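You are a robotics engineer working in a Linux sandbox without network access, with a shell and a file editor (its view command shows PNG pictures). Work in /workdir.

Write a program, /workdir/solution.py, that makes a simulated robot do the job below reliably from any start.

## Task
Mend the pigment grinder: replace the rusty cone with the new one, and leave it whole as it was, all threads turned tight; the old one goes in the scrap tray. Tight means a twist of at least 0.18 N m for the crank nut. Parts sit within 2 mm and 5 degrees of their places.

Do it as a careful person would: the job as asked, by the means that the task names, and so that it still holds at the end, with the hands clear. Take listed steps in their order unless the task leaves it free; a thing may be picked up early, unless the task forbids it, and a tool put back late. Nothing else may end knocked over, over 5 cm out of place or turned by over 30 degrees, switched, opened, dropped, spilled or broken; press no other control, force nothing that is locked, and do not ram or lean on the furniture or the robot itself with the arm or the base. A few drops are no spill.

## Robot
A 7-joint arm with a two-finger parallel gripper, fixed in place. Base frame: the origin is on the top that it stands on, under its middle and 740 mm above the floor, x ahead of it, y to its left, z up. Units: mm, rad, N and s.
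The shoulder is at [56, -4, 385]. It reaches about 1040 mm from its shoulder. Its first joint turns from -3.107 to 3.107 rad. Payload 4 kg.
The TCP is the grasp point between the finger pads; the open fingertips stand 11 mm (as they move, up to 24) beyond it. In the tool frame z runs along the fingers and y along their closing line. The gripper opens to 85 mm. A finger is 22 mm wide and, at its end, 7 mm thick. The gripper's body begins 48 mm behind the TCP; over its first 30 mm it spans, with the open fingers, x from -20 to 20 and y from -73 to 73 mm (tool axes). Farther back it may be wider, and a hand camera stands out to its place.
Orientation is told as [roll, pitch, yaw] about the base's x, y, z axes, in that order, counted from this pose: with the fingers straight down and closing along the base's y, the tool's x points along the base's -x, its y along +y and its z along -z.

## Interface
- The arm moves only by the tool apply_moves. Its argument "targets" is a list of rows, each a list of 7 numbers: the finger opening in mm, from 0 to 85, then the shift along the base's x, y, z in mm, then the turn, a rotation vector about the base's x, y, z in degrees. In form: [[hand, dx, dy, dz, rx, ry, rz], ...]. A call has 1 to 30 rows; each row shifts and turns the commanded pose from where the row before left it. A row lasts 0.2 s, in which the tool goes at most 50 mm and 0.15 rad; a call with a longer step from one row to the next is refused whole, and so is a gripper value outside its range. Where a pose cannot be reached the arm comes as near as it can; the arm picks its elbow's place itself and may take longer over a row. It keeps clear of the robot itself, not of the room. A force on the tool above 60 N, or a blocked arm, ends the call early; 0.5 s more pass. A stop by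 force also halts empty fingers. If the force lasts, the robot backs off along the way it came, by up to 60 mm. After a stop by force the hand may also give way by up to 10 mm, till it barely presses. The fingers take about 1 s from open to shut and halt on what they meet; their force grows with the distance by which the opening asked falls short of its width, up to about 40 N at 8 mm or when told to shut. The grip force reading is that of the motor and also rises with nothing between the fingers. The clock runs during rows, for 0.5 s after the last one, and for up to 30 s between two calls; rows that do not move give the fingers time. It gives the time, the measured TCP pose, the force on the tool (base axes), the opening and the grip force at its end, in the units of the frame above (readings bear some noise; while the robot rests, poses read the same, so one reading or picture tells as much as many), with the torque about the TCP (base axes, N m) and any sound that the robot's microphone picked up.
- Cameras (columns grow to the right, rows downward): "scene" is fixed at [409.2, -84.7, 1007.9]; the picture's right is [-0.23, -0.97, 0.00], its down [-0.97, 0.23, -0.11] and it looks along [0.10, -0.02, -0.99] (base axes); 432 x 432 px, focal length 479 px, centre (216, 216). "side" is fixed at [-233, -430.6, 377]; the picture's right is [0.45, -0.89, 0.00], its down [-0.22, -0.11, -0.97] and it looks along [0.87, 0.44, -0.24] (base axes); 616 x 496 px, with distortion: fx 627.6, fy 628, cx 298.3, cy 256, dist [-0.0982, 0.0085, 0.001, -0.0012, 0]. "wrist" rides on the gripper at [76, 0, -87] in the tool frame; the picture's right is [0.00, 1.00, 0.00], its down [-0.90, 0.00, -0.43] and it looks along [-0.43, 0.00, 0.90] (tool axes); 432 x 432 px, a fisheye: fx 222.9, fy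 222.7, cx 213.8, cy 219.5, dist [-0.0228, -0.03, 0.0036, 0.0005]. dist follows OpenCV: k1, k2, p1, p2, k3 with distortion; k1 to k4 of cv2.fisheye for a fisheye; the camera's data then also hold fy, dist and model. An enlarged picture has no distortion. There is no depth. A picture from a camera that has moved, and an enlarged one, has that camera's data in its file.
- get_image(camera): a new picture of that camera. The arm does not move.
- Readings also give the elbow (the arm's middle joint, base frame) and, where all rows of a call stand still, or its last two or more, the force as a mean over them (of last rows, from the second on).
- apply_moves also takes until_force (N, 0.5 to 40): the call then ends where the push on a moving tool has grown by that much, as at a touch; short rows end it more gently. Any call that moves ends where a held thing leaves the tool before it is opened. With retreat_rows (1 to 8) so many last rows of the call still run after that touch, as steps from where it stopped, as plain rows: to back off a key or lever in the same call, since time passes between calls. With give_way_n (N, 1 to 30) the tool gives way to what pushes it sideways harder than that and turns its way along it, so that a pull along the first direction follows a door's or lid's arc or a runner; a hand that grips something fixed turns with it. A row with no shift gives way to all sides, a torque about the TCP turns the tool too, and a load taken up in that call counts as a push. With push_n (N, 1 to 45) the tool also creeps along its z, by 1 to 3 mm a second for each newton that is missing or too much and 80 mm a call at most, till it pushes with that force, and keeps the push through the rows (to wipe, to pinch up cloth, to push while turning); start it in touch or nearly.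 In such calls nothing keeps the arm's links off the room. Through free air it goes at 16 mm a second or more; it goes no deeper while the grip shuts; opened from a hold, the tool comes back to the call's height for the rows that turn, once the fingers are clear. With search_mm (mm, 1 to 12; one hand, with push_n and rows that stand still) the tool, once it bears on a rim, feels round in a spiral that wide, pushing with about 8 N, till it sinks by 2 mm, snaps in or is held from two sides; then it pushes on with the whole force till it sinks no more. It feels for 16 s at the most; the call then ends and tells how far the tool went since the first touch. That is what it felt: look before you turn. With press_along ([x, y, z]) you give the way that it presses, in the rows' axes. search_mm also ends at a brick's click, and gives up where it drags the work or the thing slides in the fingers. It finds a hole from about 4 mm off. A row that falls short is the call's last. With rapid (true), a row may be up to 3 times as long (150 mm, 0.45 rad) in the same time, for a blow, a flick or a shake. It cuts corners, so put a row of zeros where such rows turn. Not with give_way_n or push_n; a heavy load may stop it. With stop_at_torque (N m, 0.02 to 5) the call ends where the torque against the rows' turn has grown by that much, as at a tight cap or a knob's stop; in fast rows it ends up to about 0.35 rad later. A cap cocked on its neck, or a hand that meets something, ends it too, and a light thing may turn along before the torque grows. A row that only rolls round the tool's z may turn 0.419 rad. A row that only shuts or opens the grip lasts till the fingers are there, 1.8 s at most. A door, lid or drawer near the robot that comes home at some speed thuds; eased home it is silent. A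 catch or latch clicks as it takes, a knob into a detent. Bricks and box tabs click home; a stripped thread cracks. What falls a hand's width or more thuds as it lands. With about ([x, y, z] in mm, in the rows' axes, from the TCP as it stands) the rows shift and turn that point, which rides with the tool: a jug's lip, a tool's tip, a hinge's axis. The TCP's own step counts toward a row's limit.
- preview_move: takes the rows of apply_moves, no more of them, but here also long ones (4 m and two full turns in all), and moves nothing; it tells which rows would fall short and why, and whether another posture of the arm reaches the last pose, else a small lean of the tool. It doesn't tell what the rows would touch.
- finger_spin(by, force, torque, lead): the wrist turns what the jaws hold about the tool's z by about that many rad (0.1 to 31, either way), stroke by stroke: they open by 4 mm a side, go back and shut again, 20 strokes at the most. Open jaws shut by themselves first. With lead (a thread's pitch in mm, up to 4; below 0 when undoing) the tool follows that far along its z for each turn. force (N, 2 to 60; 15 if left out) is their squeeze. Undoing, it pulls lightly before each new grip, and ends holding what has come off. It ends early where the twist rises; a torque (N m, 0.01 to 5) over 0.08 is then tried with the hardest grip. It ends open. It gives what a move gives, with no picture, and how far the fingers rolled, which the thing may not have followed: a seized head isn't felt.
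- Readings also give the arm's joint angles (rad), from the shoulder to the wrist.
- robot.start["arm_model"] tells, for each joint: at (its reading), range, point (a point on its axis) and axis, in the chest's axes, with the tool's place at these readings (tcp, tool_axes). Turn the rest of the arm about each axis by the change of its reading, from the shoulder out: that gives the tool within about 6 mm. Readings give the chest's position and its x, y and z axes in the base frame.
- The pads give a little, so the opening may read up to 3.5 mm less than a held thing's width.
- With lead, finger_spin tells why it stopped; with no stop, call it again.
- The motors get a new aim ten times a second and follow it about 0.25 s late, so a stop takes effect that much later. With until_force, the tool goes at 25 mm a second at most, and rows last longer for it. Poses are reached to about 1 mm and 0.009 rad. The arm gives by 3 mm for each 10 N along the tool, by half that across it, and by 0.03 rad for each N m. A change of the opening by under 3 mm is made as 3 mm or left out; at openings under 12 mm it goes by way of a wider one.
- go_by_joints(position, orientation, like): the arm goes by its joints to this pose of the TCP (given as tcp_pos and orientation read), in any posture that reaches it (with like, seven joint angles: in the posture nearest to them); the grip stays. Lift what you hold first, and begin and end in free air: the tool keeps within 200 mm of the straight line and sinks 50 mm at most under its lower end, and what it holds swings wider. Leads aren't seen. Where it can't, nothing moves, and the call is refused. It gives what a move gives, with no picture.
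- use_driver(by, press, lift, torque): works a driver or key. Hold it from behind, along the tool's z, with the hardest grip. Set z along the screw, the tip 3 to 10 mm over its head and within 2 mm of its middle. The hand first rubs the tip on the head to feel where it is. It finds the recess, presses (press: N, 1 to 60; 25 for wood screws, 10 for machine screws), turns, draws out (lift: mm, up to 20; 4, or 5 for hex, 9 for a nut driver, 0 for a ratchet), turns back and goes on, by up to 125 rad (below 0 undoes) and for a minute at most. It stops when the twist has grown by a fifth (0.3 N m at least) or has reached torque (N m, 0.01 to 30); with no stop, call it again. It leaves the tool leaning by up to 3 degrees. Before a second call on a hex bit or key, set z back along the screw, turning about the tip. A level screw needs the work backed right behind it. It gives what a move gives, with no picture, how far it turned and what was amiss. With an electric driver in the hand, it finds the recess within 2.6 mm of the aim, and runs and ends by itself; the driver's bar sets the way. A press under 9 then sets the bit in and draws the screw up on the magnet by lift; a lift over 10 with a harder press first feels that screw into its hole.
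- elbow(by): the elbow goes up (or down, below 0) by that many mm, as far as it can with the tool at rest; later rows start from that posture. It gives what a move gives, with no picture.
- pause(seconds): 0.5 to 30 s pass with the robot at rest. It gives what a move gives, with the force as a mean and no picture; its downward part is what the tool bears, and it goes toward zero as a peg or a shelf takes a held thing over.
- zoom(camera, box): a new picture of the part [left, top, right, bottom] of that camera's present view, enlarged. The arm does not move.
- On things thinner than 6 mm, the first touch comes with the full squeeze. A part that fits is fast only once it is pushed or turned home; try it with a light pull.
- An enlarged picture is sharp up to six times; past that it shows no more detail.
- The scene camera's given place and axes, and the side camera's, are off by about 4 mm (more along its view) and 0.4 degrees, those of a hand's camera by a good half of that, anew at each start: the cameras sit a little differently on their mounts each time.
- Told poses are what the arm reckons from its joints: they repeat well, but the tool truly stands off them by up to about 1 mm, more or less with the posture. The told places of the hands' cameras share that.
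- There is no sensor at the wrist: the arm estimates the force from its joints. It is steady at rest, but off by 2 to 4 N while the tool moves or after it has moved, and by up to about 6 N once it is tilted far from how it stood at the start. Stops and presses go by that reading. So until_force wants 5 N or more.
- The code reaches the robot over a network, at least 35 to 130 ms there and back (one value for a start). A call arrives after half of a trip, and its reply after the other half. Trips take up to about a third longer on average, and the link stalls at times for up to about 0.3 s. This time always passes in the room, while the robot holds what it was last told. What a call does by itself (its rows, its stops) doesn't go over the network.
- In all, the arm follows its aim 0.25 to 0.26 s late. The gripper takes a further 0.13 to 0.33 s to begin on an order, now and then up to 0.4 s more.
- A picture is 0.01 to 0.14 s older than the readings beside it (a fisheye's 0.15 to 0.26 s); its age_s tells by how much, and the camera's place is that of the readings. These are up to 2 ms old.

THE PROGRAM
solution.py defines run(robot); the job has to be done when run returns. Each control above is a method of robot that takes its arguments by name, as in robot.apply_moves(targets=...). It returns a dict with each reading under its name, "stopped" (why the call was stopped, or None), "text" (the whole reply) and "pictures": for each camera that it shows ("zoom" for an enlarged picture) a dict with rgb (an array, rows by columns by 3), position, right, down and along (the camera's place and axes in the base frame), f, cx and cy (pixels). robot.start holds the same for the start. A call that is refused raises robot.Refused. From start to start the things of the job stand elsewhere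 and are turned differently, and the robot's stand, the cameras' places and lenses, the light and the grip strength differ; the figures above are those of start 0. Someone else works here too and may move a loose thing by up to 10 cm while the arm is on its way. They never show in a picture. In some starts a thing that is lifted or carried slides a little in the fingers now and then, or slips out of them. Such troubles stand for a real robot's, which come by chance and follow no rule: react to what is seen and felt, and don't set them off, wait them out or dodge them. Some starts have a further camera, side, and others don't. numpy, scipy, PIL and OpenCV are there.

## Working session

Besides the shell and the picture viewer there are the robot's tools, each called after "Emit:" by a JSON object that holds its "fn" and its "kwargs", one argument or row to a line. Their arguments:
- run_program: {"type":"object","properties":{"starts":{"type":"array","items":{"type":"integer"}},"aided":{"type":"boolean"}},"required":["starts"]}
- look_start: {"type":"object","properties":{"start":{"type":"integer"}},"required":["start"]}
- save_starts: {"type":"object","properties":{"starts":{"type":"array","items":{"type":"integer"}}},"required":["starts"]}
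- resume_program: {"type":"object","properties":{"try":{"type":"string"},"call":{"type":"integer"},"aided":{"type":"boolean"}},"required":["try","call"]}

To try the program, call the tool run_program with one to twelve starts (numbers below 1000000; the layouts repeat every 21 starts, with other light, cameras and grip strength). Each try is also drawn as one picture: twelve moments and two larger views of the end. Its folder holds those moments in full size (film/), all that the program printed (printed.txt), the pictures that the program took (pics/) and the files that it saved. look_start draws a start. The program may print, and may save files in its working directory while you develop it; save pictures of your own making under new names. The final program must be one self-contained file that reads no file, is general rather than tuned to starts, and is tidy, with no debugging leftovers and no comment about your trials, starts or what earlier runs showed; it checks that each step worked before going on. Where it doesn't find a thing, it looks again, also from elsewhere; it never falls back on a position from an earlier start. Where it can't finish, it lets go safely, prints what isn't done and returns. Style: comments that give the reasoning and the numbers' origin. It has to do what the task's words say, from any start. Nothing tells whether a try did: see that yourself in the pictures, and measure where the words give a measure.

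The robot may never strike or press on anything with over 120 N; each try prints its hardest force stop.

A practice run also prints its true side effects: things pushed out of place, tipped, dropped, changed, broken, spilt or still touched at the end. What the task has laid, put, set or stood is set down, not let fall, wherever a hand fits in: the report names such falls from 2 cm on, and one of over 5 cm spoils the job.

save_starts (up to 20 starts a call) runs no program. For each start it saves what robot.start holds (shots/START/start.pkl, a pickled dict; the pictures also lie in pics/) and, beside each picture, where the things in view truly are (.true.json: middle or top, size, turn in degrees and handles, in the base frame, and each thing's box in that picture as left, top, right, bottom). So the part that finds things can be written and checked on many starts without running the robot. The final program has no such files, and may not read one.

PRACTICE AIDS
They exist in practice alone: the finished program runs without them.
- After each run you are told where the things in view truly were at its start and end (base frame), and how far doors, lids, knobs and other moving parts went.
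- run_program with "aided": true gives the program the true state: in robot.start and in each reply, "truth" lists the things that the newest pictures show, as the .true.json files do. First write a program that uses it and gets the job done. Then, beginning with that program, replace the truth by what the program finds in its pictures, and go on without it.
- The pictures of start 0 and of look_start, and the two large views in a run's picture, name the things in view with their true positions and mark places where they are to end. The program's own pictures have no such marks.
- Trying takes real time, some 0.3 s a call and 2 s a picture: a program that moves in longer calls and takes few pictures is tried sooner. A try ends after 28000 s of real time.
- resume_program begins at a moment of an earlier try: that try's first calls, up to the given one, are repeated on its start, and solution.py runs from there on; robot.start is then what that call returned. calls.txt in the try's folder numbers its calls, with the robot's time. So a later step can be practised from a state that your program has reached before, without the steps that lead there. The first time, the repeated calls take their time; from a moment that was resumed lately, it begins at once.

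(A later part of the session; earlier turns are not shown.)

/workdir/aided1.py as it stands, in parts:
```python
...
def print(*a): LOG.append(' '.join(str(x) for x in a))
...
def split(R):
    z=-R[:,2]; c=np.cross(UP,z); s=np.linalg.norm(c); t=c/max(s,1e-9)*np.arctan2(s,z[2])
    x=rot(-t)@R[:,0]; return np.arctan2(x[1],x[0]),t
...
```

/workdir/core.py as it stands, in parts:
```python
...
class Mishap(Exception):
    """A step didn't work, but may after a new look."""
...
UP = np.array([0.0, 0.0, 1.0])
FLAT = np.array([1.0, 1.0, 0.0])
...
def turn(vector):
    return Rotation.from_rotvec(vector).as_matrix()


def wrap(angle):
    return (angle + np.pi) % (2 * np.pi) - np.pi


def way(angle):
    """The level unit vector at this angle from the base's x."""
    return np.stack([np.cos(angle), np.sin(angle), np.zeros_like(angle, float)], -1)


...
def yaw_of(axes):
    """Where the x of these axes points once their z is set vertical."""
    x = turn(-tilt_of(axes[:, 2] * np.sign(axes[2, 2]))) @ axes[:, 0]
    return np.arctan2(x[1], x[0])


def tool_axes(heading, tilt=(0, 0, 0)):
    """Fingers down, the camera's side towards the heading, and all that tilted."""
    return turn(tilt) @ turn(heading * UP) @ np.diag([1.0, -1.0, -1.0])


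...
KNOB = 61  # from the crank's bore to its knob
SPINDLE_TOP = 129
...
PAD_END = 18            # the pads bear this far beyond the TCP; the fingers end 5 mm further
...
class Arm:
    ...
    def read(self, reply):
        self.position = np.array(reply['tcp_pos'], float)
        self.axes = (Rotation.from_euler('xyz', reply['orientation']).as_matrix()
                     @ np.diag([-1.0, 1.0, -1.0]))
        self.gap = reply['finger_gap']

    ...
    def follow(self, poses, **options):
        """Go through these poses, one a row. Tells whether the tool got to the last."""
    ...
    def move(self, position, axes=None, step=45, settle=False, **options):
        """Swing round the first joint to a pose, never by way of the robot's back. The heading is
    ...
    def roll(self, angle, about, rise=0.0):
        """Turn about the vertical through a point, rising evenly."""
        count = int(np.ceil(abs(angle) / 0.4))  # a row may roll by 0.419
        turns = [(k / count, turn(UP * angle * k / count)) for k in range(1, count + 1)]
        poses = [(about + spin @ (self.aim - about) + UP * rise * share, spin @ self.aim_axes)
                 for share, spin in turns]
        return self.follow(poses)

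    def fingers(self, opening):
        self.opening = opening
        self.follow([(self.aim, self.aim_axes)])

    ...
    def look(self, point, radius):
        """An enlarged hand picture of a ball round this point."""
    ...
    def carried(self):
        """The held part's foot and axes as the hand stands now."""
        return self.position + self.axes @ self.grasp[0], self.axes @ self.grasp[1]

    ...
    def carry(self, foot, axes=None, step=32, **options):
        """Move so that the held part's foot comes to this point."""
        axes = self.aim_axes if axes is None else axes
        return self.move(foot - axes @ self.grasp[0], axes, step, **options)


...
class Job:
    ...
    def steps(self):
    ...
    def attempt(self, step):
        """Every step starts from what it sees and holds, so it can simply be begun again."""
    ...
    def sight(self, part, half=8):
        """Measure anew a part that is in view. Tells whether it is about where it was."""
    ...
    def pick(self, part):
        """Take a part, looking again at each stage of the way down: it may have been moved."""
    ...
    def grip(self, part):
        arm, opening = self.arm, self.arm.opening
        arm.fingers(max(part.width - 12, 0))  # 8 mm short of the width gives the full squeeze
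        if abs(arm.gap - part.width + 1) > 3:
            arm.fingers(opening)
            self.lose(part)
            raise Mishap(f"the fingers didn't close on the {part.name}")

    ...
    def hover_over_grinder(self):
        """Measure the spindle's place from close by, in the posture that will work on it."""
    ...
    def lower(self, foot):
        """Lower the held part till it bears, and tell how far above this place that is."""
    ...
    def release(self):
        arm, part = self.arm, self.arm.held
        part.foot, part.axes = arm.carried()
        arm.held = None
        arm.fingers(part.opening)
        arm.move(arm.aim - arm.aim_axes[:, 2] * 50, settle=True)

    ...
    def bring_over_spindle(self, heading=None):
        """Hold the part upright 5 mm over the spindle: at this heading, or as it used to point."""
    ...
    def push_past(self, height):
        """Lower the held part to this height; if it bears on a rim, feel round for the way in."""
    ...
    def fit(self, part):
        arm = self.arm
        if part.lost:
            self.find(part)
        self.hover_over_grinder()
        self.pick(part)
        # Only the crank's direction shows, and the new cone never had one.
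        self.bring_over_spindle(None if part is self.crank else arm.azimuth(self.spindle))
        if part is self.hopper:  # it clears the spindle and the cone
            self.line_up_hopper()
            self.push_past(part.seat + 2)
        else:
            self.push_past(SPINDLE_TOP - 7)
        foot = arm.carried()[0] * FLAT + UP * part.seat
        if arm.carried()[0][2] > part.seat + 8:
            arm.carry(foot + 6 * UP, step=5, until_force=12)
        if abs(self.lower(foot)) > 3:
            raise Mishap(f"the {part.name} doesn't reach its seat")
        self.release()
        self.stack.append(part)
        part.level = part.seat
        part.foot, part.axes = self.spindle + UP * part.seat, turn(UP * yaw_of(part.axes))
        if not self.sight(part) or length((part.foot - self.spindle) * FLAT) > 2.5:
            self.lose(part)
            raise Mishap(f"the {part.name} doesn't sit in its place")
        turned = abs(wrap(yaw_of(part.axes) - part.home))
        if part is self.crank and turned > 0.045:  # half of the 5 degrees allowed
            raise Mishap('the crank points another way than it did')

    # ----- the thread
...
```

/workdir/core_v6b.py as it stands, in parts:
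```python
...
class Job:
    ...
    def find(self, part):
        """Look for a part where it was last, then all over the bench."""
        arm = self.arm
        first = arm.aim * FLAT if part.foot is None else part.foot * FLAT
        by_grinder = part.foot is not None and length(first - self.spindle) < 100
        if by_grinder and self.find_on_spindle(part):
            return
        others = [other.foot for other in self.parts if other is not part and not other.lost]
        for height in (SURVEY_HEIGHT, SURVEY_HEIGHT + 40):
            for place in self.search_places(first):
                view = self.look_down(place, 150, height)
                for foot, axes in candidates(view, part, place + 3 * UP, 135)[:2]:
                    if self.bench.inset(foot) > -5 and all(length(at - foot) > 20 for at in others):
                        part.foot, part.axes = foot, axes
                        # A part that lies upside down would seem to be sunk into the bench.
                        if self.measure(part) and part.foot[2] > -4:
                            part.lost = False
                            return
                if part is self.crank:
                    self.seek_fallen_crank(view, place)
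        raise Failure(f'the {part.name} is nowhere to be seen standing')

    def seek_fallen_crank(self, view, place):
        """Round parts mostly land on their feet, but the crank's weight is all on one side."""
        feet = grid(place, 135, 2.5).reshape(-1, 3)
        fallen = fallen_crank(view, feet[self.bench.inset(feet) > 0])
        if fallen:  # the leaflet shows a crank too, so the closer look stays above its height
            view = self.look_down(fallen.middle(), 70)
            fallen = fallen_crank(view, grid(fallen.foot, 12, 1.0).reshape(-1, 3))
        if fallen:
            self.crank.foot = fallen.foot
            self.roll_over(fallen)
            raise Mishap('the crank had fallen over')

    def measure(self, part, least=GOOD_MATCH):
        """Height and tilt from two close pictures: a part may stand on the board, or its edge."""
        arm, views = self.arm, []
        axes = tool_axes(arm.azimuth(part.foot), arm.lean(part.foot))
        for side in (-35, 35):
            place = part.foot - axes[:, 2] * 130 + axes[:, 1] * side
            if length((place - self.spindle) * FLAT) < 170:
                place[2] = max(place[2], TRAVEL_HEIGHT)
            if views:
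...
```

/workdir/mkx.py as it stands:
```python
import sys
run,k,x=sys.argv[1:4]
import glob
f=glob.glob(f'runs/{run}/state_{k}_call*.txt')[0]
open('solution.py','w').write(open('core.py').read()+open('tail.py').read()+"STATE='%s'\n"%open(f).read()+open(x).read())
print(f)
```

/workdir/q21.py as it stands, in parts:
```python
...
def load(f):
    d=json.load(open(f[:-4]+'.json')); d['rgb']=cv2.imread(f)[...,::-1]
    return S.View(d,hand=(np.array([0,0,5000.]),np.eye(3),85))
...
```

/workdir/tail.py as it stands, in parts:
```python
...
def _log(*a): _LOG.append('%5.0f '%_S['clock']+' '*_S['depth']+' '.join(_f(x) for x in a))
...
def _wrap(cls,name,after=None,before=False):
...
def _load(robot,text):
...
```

```bash
cd /workdir; ls runs/039_start20/state_* runs/039_start43/state_* runs/046_start76/state_* runs/046_start80/state_* runs/046_start83/state_* | grep -E "state_(9|10)_"; grep -h "END" runs/0[34]*/log.txt | cut -c1-260 | tail -40; cat x_rec.py; sed -n '/> fit crank/,/> screw_on/p' runs/046_start83/log.txt | cut -c1-200
```

```text
runs/039_start20/state_10_call296.txt
runs/039_start20/state_9_call272.txt
runs/039_start43/state_10_call296.txt
runs/039_start43/state_9_call272.txt
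runs/046_start76/state_10_call353.txt
runs/046_start76/state_9_call329.txt
runs/046_start80/state_10_call320.txt
runs/046_start80/state_9_call296.txt
runs/046_start83/state_10_call317.txt
runs/046_start83/state_9_call293.txt
  827 END cpu 504.12 tray [663.6 -55.2 0.0] crank angle 31.40 {'pigment grinder': ([460.0, -146.0, 65.0], 31.0, 0), 'grinder crank': ([642.0, 135.0, 18.0], -24.0, 4)}
  668 END cpu 355.08 tray [663.6 -55.2 0.0] crank angle 31.40 {'pigment grinder': ([460.0, -146.0, 65.0], 31.0, 0), 'grinder crank': ([534.0, -151.0, 11.0], -96.0, 129)}
  868 END cpu 372.11 tray [664.6 -58.5 0.0] crank angle 19.80 {'pigment grinder': ([467.0, -96.0, 65.0], 20.0, 0), 'grinder crank': ([678.0, -252.0, -725.0], -54.0, 0)}
  586 END cpu 235.65 tray [736.0 -11.0 0.0] crank angle -11.00 {'pigment grinder': ([435.0, -19.0, 65.0], -11.0, 0), 'grinder crank': ([559.0, -26.0, 11.0], 143.0, 84)}
  448 END cpu 67.56 tray [154.0 714.0 0.0] crank angle 113.00 {'pigment grinder': ([236.0, 493.0, 65.0], 113.0, 0), 'grinder crank': ([182.0, 393.0, 8.0], 155.0, 166)}
  655 END cpu 227.29 tray [736.0 -11.0 0.0] crank angle -11.00 {'pigment grinder': ([435.0, -19.0, 65.0], -11.0, 0), 'grinder crank': ([582.0, -51.0, 11.0], 121.0, 84)}
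  457 END cpu 76.03 tray [154.0 714.0 0.0] crank angle 113.00 {'pigment grinder': ([236.0, 493.0, 65.0], 113.0, 0), 'grinder crank': ([291.0, 300.0, 8.0], 50.0, 166)}
  380 END cpu 50.55 tray [736.0 -11.0 0.0] crank angle -11.00 {'pigment grinder': ([435.0, -19.0, 65.0], -11.0, 0), 'grinder crank': ([579.0, -78.0, 15.0], -9.0, 0)}
  302 END cpu 4.69 tray [736.0 -11.0 0.0] crank angle -11.00 {'pigment grinder': ([435.0, -19.0, 65.0], -11.0, 0), 'grinder crank': ([485.0, -121.0, 145.0], -131.0, 83)}
  617 END cpu 35.78 tray [618.8 -57.8 0.0] crank angle 64.64 {'pigment grinder': ([344.0, -92.0, 65.0], 64.0, 0), 'grinder crank': ([357.0, -66.0, 121.0], 64.0, 0)}
  598 END cpu 37.56 tray [665.5 -54.5 0.0] crank angle 31.44 {'pigment grinder': ([460.0, -146.0, 65.0], 31.0, 0), 'grinder crank': ([484.0, -130.0, 121.0], 32.0, 0)}
  688 END cpu 298.59 tray [427.6 420.2 0.0] crank angle 4.79 {'pigment grinder': ([307.0, 250.0, 65.0], 4.0, 0), 'grinder crank': ([457.0, 271.0, 15.0], 33.0, 0)}
  584 END cpu 128.15 tray [427.6 420.2 0.0] crank angle 4.79 {'pigment grinder': ([307.0, 250.0, 65.0], 4.0, 0), 'grinder crank': ([457.0, 271.0, 15.0], 33.0, 0)}
  944 END cpu 321.06 tray [666.0 -54.8 0.0] crank angle 30.66 {'pigment grinder': ([459.0, -146.0, 65.0], 31.0, 0), 'grinder crank': ([608.0, -193.0, 15.0], -20.0, 0)}
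  899 END cpu 302.35 tray [154.6 737.8 0.0] crank angle 134.28 {'pigment grinder': ([224.0, 481.0, 65.0], 135.0, 0), 'grinder crank': ([132.0, 594.0, 15.0], 84.0, 0)}
 1489 END cpu 848.16 tray [151.1 736.2 0.0] crank angle 127.29 {'pigment grinder': ([235.0, 490.0, 65.0], 128.0, 0), 'grinder crank': ([131.0, 596.0, 15.0], 83.0, 0)}
 1136 END cpu 647.42 tray [661.9 -59.1 0.0] crank angle 19.67 {'pigment grinder': ([467.0, -96.0, 65.0], 20.0, 0), 'grinder crank': ([718.0, 88.0, 15.0], 7.0, 0)}
  921 END cpu 319.24 tray [677.3 -1.4 0.0] crank angle -20.03 {'pigment grinder': ([487.0, -92.0, 65.0], -20.0, 0), 'grinder crank': ([726.0, -171.0, 15.0], -14.0, 0)}
  585 END cpu 174.40 tray [435.1 496.2 0.0] crank angle 50.26 {'pigment grinder': ([353.0, 379.0, 65.0], 50.0, 0), 'grinder crank': ([501.0, 387.0, 15.0], 42.0, 0)}
  253 END cpu 0.55 tray None crank angle 0.00 {'pigment grinder': ([435.0, -20.0, 65.0], -11.0, 0), 'grinder crank': ([464.0, -25.0, 121.0], -11.0, 0)}
  500 END cpu 257.46 tray [663.7 -55.4 0.0] crank angle 30.67 {'pigment grinder': ([459.0, -146.0, 65.0], 31.0, 0), 'grinder crank': ([494.0, 1032.0, -725.0], -146.0, 0)}
  998 END cpu 409.84 tray [155.6 736.5 0.0] crank angle 135.73 {'pigment grinder': ([224.0, 481.0, 65.0], 135.0, 0), 'grinder crank': ([131.0, 595.0, 15.0], 84.0, 0)}
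  338 END cpu 105.22 tray [150.9 737.2 0.0] crank angle 128.20 {'pigment grinder': ([235.0, 489.0, 65.0], 128.0, 0), 'grinder crank': ([148.0, 686.0, 17.0], -48.0, 175)}
  963 END cpu 368.96 tray [662.4 -57.5 0.0] crank angle 20.38 {'pigment grinder': ([467.0, -96.0, 65.0], 20.0, 0), 'grinder crank': ([717.0, 88.0, 15.0], 7.0, 0)}
  394 END cpu 119.61 tray [678.4 -3.9 0.0] crank angle -20.09 {'pigment grinder': ([486.0, -92.0, 65.0], -20.0, 0), 'grinder crank': ([562.0, 22.0, 11.0], -24.0, 84)}
  345 END cpu 91.76 tray [434.4 495.9 0.0] crank angle 50.23 {'pigment grinder': ([353.0, 379.0, 65.0], 50.0, 0), 'grinder crank': ([312.0, 298.0, 8.0], -25.0, 166)}
  986 END cpu 492.00 tray [156.1 736.6 0.0] crank angle 135.70 {'pigment grinder': ([224.0, 481.0, 65.0], 135.0, 0), 'grinder crank': ([188.0, 706.0, 12.0], -82.0, 166)}
  314 END cpu 25.99 tray [613.1 40.5 0.0] crank angle -3.86 {'pigment grinder': ([432.0, -17.0, 65.0], -4.0, 0), 'grinder crank': ([523.0, -11.0, 15.0], -131.0, 0)}
  522 END cpu 282.86 tray [715.6 9.1 0.0] crank angle 47.68 {'pigment grinder': ([434.0, -77.0, 65.0], 47.0, 0), 'grinder crank': ([888.0, 416.0, -725.0], -23.0, 0)}
  537 END cpu 136.46 tray [707.9 -4.6 0.0] crank angle 47.83 {'pigment grinder': ([466.0, -44.0, 65.0], 47.0, 0), 'grinder crank': ([692.0, -140.0, 15.0], -12.0, 0)}
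  900 END cpu 496.19 tray [732.0 -4.9 0.0] crank angle 32.81 {'pigment grinder': ([392.0, -70.0, 65.0], 33.0, 0), 'grinder crank': ([450.0, -32.0, 11.0], 116.0, 84)}
  591 END cpu 304.68 tray [156.4 716.9 0.0] crank angle 91.69 {'pigment grinder': ([182.0, 524.0, 65.0], 91.0, 0), 'grinder crank': ([188.0, 467.0, 36.0], -116.0, 95)}
  662 END cpu 48.12 tray [156.0 713.1 0.0] crank angle 111.83 {'pigment grinder': ([236.0, 493.0, 65.0], 113.0, 0), 'grinder crank': ([226.0, 521.0, 121.0], 110.0, 0)}
  616 END cpu 31.91 tray [685.3 -51.0 0.0] crank angle 29.45 {'pigment grinder': ([536.0, -107.0, 65.0], 29.0, 0), 'grinder crank': ([562.0, -94.0, 121.0], 27.0, 0)}
  611 END cpu 32.32 tray [619.0 -56.1 0.0] crank angle 64.35 {'pigment grinder': ([344.0, -92.0, 65.0], 64.0, 0), 'grinder crank': ([358.0, -66.0, 121.0], 63.0, 0)}
  880 END cpu 49.80 tray [619.0 -56.1 0.0] crank angle 64.35 {'pigment grinder': ([344.0, -92.0, 65.0], 64.0, 0), 'grinder crank': ([721.0, -178.0, 15.0], -10.0, 0)}
 1054 END cpu 34.22 tray [156.0 713.1 0.0] crank angle 111.83 {'pigment grinder': ([236.0, 493.0, 65.0], 113.0, 0), 'grinder crank': ([225.0, 520.0, 121.0], 112.0, 0)}
   50 END cpu 8.49 tray [735.4 -12.1 0.0] crank angle -11.29 {'pigment grinder': ([435.0, -20.0, 65.0], -11.0, 0), 'grinder crank': ([464.0, -25.0, 121.0], -11.0, 0)}
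   50 END cpu 12.13 tray [548.2 463.4 0.0] crank angle -8.25 {'pigment grinder': ([334.0, 230.0, 65.0], -7.0, 0), 'grinder crank': ([363.0, 226.0, 121.0], -7.0, 0)}
   51 END cpu 13.24 tray [156.4 716.6 0.0] crank angle 91.76 {'pigment grinder': ([182.0, 524.0, 65.0], 91.0, 0), 'grinder crank': ([181.0, 553.0, 121.0], 91.0, 0)}
def _run(robot):
    j=_load(robot,STATE); a=j.arm; a.held=None; a.opening=a.gap
    for n,(xy,yaw) in PLACES.items():
        q=getattr(j,n); q.foot=np.array([*xy,0.]); q.axes=turn(UP*np.radians(yaw))
        if n=='crank': q.foot-=29.3*q.axes[:,0]
    p=getattr(j,PART); j.lose(p); p.foot=np.array([*AT,0.])
    try:
        for name,step in j.steps()[FROM:TO]: j.attempt(step); print('done',name)
    except Failure as e: print('FAIL',e)
    j.attempt(j.clear_away)
  406 > fit crank q None
  408  sight_grinder True v83 0.50 0.65 [344.1 -91.2 0.0] err[0.1 0.8 -0.0]
  413  sight crank True v84 0.92 [697.7 -174.6 0.0] R(0.0,0.0,y-15.9) err[-0.2 0.3 0.0] ttilt 0 tyaw -16.0
  415  .c300 8 until_f=12 (697.80 -174.60 59.00) F (0.80 -2.40 1.10) tz 0.09 gap 46.50 
  415  sight crank True v85 0.92 [697.6 -174.6 0.0] R(0.0,0.0,y-15.9) err[-0.2 0.3 0.0] ttilt 0 tyaw -16.0
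  418  .c302 9 until_f=12 (698.00 -174.30 24.90) F (0.40 -0.50 2.00) tz 0.14 gap 46.50 
  418  sight crank True v86 0.82 [697.7 -174.4 0.0] R(0.0,0.0,y-16.4) err[-0.2 0.5 0.0] ttilt 0 tyaw -16.0
  420  sight crank True v87 0.78 [698.0 -173.9 0.0] R(0.0,0.0,y-16.2) err[0.2 1.0 0.0] ttilt 0 tyaw -16.0
  420  hold crank [-0.2 -0.5 25.1] gap 22.40
  426  hold crank [0.5 0.3 25.1] gap 22.40
  426  sight_held crank v89 0.70 grasp [0.5 0.3 25.1] R(0.3,1.4,y63.7) err[0.1 0.4 3.3] ttilt 2 tyaw 64.0
  430  .c312 7 until_f=7 (343.20 -90.60 146.80) F (0.40 -0.40 0.00) tz 0.14 gap 22.40 
  431  .c313 2 until_f=12 (343.80 -90.60 137.10) F (0.80 -2.70 -0.10) tz 0.14 gap 22.40 
  432  .c314 6 until_f=7 (343.40 -90.70 131.80) F (0.50 -1.30 1.70) tz 0.14 gap 22.40 
  432  lower 0.72
  435  sight crank True v90 0.65 [344.2 -91.2 106.0] R(0.0,0.0,y62.9) err[-0.5 -0.1 3.0] ttilt 3 tyaw 63.0
  435 > screw_on q None
```

```bash
cd /workdir; python - <<'E'
import json,glob,numpy as np
seen={}
for d in sorted(glob.glob('shots/*'),key=lambda x:int(x.split('/')[1])):
    s=int(d.split('/')[1])
    if s%21 in seen: continue
    T={t['name']:t for f in glob.glob(f'{d}/pics/*.true.json') for t in json.load(open(f))['things']}
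    if not all(k in T for k in('grinder crank','grinder leaflet','crank nut')): continue
    seen[s%21]=1
    c=np.array(T['crank nut']['centre'][:2]); y=np.radians(T['grinder crank']['yaw']); L=T['grinder leaflet']; ly=np.radians(L['yaw'])
    n=np.array([-np.sin(ly),np.cos(ly)]); foot=(np.array(L['centre'][:2])-c)@n; sg=np.sign(foot); foot=abs(foot)-96.5
    w=np.array([np.cos(y),np.sin(y)])
    az=np.degrees(np.arctan2(c[1],c[0]))
    print(s,'r %.0f swing %.0f  crank-leaflet %.0f  foot dist %.0f  toward %.2f'%(np.hypot(*c),(T['grinder crank']['yaw']-az+180)%360-180,(T['grinder crank']['yaw']-L['yaw']+180)%360-180,foot,sg*w@n))
E
```

```text
2 r 544 swing 64  crank-leaflet 38  foot dist 172  toward 0.62
3 r 468 swing 52  crank-leaflet 47  foot dist 126  toward 0.73
5 r 398 swing 43  crank-leaflet 33  foot dist 156  toward 0.54
6 r 396 swing -35  crank-leaflet -40  foot dist 128  toward -0.64
8 r 555 swing 20  crank-leaflet 1  foot dist 118  toward 0.02
9 r 518 swing 3  crank-leaflet 5  foot dist 121  toward 0.09
11 r 406 swing -42  crank-leaflet -51  foot dist 109  toward -0.78
13 r 547 swing 49  crank-leaflet 23  foot dist 172  toward 0.39
14 r 426 swing 40  crank-leaflet 26  foot dist 138  toward 0.44
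15 r 432 swing -2  crank-leaflet -4  foot dist 152  toward -0.07
16 r 577 swing -1  crank-leaflet -17  foot dist 88  toward -0.29
17 r 547 swing 40  crank-leaflet 28  foot dist 143  toward 0.47
19 r 541 swing 53  crank-leaflet 27  foot dist 168  toward 0.45
88 r 477 swing 32  crank-leaflet 20  foot dist 132  toward 0.34
91 r 496 swing -9  crank-leaflet -20  foot dist 134  toward -0.34
94 r 482 swing 33  crank-leaflet 36  foot dist 107  toward 0.59
96 r 531 swing 70  crank-leaflet 46  foot dist 158  toward 0.72
```

```bash
cd /workdir; cat > x_yaw.py <<'E'
def _run(robot):
    j=_load(robot,STATE); a=j.arm; c=j.crank
    def peek(tag):
        a.follow([(a.aim,a.aim_axes)]*2)
        v=a.look(j.spindle+UP*115+way(c.home)*29,56); t=_T['grinder crank']
        _log('YAW',tag,'true',t['yaw'],t['tilt'],'hand',np.degrees(yaw_of(a.axes)),'home',np.degrees(c.home))
        return t['yaw']
    out=[]
    j.hover_over_grinder(); j.pick(c); j.bring_over_spindle(None); out.append(peek('over'))
    j.push_past(SPINDLE_TOP-7); out.append(peek('past'))
    foot=a.carried()[0]*FLAT+UP*c.seat
    a.carry(foot+6*UP,step=5,until_force=12); j.lower(foot); out.append(peek('seated'))
    j.release(); j.stack.append(c); c.level=c.seat
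    c.foot,c.axes=j.spindle+UP*c.seat,turn(UP*yaw_of(c.axes)); j.sight(c); out.append(peek('released'))
    print('home %.1f'%np.degrees(c.home),out,'seen %.1f'%np.degrees(yaw_of(c.axes)))
    res=[]
    for off in (3,0,-3,0,2,0):
        goal=c.home+np.radians(off); miss=wrap(goal-yaw_of(c.axes))
        a.move(j.spindle+UP*(c.seat+c.pinch+PAD_END),step=5,until_force=12)
        j.grip(c); y1=peek('gripped'); a.roll(miss,j.spindle); y2=peek('rolled')
        a.fingers(c.opening); a.move(a.aim+50*UP,settle=True); j.sight(c)
        res.append('%d/%d/%d g%.1f s%.1f'%(y1,y2,_T['grinder crank']['yaw'],np.degrees(goal),np.degrees(yaw_of(c.axes))))
    print('hub',res); res=[]
    for off in (3,0,-3,0,2,0):
        goal=c.home+np.radians(off); knob=j.spindle+way(goal)*KNOB
        a.move(knob+UP*a.aim[2],tool_axes(goal)); a.move(knob+UP*(c.seat+20+PAD_END),step=5,until_force=12,settle=True)
        a.fingers(12); gap=a.gap
        a.fingers(c.opening); a.move(a.aim+37*UP); a.move(j.spindle+UP*a.aim[2],settle=True); j.sight(c)
        res.append('%d g%.1f s%.1f gap %.1f'%(_T['grinder crank']['yaw'],np.degrees(goal),np.degrees(yaw_of(c.axes)),gap))
    print('knob',res)
E
python mkx.py 046_start83 9 x_yaw.py
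```

```text
runs/046_start83/state_9_call293.txt
```

Emit:
{"fn": "resume_program", "kwargs": {
  "try": "046_start83",
  "call": 293,
  "aided": true
}}

```text
start 83: the program ran to its end; ended at 561 s after 134 calls; force stops 0; side effects: none; picture: runs/056_start83/film.png
truly, at the start (base frame, mm): pigment grinder middle [344.0, -92.0, 65.0], turned 64.0 degrees; new cone middle [197.0, -54.0, 25.0], turned -122.0 degrees; grinder hopper middle [344.0, -92.0, 68.0], turned 64.0 degrees; hopper cover middle [344.0, -92.0, 95.0], turned 64.0 degrees; grinder crank middle [357.0, -66.0, 121.0], turned 64.0 degrees; crank nut middle [344.0, -92.0, 128.0], turned 64.0 degrees; scrap top [619.0, -56.0, 4.0], turned -15.0 degrees; grinder leaflet middle [360.0, 132.0, 133.0], turned 0.0 degrees; scrap tray middle [619.0, -56.0, 13.0], turned -15.0 degrees; etching paper middle [210.0, 370.0, 110.0], its own corners [[305.0, 295.0, 110.0], [305.0, 445.0, 110.0], [115.0, 445.0, 110.0], [115.0, 295.0, 110.0]], 100% lying open
truly, at the end (base frame, mm): pigment grinder middle [344.0, -92.0, 65.0], turned 64.0 degrees; new cone middle [344.0, -92.0, 63.0], turned -131.0 degrees; grinder hopper middle [344.0, -92.0, 68.0], turned 61.0 degrees; hopper cover middle [345.0, -92.0, 95.0], turned 63.0 degrees; grinder crank middle [357.0, -65.0, 120.0], turned 64.0 degrees; crank nut middle [543.0, -182.0, 9.0], turned 73.0 degrees; rusty cone middle [620.0, -56.0, 21.0], turned 75.0 degrees; scrap top [619.0, -56.0, 4.0], turned -15.0 degrees; grinder leaflet middle [360.0, 132.0, 133.0], turned 0.0 degrees; spares board middle [160.0, -30.0, 9.0], turned 0.0 degrees; letter r block middle [100.0, -182.0, 12.0], turned -14.0 degrees; scrap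 tray middle [619.0, -56.0, 13.0], turned -15.0 degrees; white flat box right side middle [297.0, -85.0, -168.0], turned to 0.0 degrees (shut 90.0, open 0.0)
truly, parts that move: white flat box right side turns from 90 (shut) to 0 (open) degrees: 0 at the start, 0 to 0 on the way, 0 at the end
home 64.4 [65.0, 65.0, 65.0, 64.0] seen 65.2
hub ['65/67/67 g67.4 s65.9', '67/65/65 g64.4 s64.5', '65/62/62 g61.4 s61.4', '62/64/65 g64.4 s64.6', '65/67/67 g66.4 s67.1', '67/64/64 g64.4 s64.3']
knob ['67 g67.4 s65.9 gap 17.9', '64 g64.4 s63.5 gap 17.9', '61 g61.4 s61.1 gap 17.9', '64 g64.4 s65.1 gap 17.9', '66 g66.4 s66.7 gap 17.9', '64 g64.4 s64.5 gap 17.9']
mishaps: [] False
```

```bash
cd /workdir; cp core_v8.py solution.py; python - <<'E'
s=open('core_v8.py').read()
old='''        turned = abs(wrap(yaw_of(part.axes) - part.home))
        if part is self.crank and turned > 0.045:  # half of the 5 degrees allowed
            raise Mishap('the crank points another way than it did')
'''
new='''        if part is self.crank:
            self.point_crank()

    def point_crank(self):
        """The round hub can turn in the fingers. Shutting them on the knob, at the place where it
        used to be, sets that to within 1 mm, which is one degree."""
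        arm, crank = self.arm, self.crank

        def miss():
            return abs(wrap(yaw_of(crank.axes) - crank.home))

        if miss() < 0.16:  # 10 mm at the knob, which the open fingers pass by 14
            over, knob = arm.aim, self.spindle + way(crank.home) * KNOB
            arm.move(knob + UP * over[2], tool_axes(yaw_of(arm.aim_axes)))
            widest = knob + UP * (crank.seat + 20 + PAD_END)
            if arm.move(widest, step=5, settle=True, until_force=12):
                arm.fingers(12)  # the knob is 17 mm wide
                arm.fingers(crank.opening)
            arm.move(knob + UP * over[2])
            arm.move(over, settle=True)
            self.sight(crank)
        if miss() > 0.06:  # the 5 degrees allowed, less 1.5 for the error of measuring
            raise Mishap('the crank points another way than it did')
'''
assert s.count(old)==1
open('core.py','w').write(s.replace(old,new))
E
cp core.py core_v9.py
cat > x_pt.py <<'E'
_wrap(Job,'point_crank',lambda j,a,r:(print('pointed: home %.1f seen %.1f true %s'%(np.degrees(j.crank.home),np.degrees(yaw_of(j.crank.axes)),_T['grinder crank']['yaw'])),),before=True)
def _run(robot):
    j=_load(robot,STATE)
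    try:
        for name,step in j.steps()[9:]: j.attempt(step); print('done',name,_T['grinder crank']['yaw'])
    except Failure as e: print('FAIL',e)
    j.attempt(j.clear_away)
E
python mkx.py 046_start76 9 x_pt.py; python -c "import solution"; awk 'length>100' core.py | wc -l
```

```text
runs/046_start76/state_9_call329.txt
0
```

Emit:
{"fn": "resume_program", "kwargs": {
  "try": "046_start76",
  "call": 329,
  "aided": true
}}

```text
start 76: the program ran to its end; ended at 674 s after 106 calls; force stops 0; side effects: none; picture: runs/057_start76/film.png
truly, at the start (base frame, mm): pigment grinder middle [236.0, 493.0, 65.0], turned 113.0 degrees; new cone middle [162.0, 277.0, 22.0], turned -164.0 degrees; grinder hopper middle [236.0, 493.0, 68.0], turned 113.0 degrees; hopper cover middle [236.0, 493.0, 95.0], turned 113.0 degrees; grinder crank middle [224.0, 520.0, 121.0], turned 113.0 degrees; crank nut middle [236.0, 493.0, 128.0], turned 113.0 degrees; scrap top [154.0, 714.0, 4.0], turned 95.0 degrees; letter r block middle [282.0, 200.0, 12.0], turned 76.0 degrees
truly, at the end (base frame, mm): pigment grinder middle [236.0, 493.0, 65.0], turned 113.0 degrees; new cone middle [236.0, 493.0, 63.0], turned -113.0 degrees; grinder hopper middle [236.0, 493.0, 68.0], turned 106.0 degrees; hopper cover middle [235.0, 494.0, 95.0], turned 113.0 degrees; grinder crank middle [225.0, 520.0, 121.0], turned 112.0 degrees; crank nut middle [236.0, 493.0, 128.0], turned -137.0 degrees; rusty cone middle [156.0, 713.0, 21.0], turned 116.0 degrees; scrap top [154.0, 714.0, 4.0], turned 95.0 degrees; grinder leaflet middle [-32.0, 460.0, 133.0], turned 90.0 degrees; scrap tray middle [154.0, 714.0, 13.0], turned 95.0 degrees; letter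 r block middle [282.0, 200.0, 12.0], turned 76.0 degrees; spares board middle [157.0, 224.0, 9.0], turned 97.0 degrees
pointed: home 111.8 seen 112.1 true 113.0
done fit the crank 113.0
done screw on the nut and tighten it 112.0
mishaps: [] False
```

```bash
cd /workdir; cp core_v9.py solution.py; python -c "import solution; print('ok')"; grep -c "HARNESS\|STATE" solution.py; diff core_v8.py solution.py; ls runs | tail -4
```

```text
ok
0
1548,1549c1548,1569
<         turned = abs(wrap(yaw_of(part.axes) - part.home))
<         if part is self.crank and turned > 0.045:  # half of the 5 degrees allowed
---
>         if part is self.crank:
>             self.point_crank()
> 
>     def point_crank(self):
>         """The round hub can turn in the fingers. Shutting them on the knob, at the place where it
>         used to be, sets that to within 1 mm, which is one degree."""
>         arm, crank = self.arm, self.crank
> 
>         def miss():
>             return abs(wrap(yaw_of(crank.axes) - crank.home))
> 
>         if miss() < 0.16:  # 10 mm at the knob, which the open fingers pass by 14
>             over, knob = arm.aim, self.spindle + way(crank.home) * KNOB
>             arm.move(knob + UP * over[2], tool_axes(yaw_of(arm.aim_axes)))
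>             widest = knob + UP * (crank.seat + 20 + PAD_END)
>             if arm.move(widest, step=5, settle=True, until_force=12):
>                 arm.fingers(12)  # the knob is 17 mm wide
>                 arm.fingers(crank.opening)
>             arm.move(knob + UP * over[2])
>             arm.move(over, settle=True)
>             self.sight(crank)
>         if miss() > 0.06:  # the 5 degrees allowed, less 1.5 for the error of measuring
054_start96
054_start97
056_start83
057_start76
```

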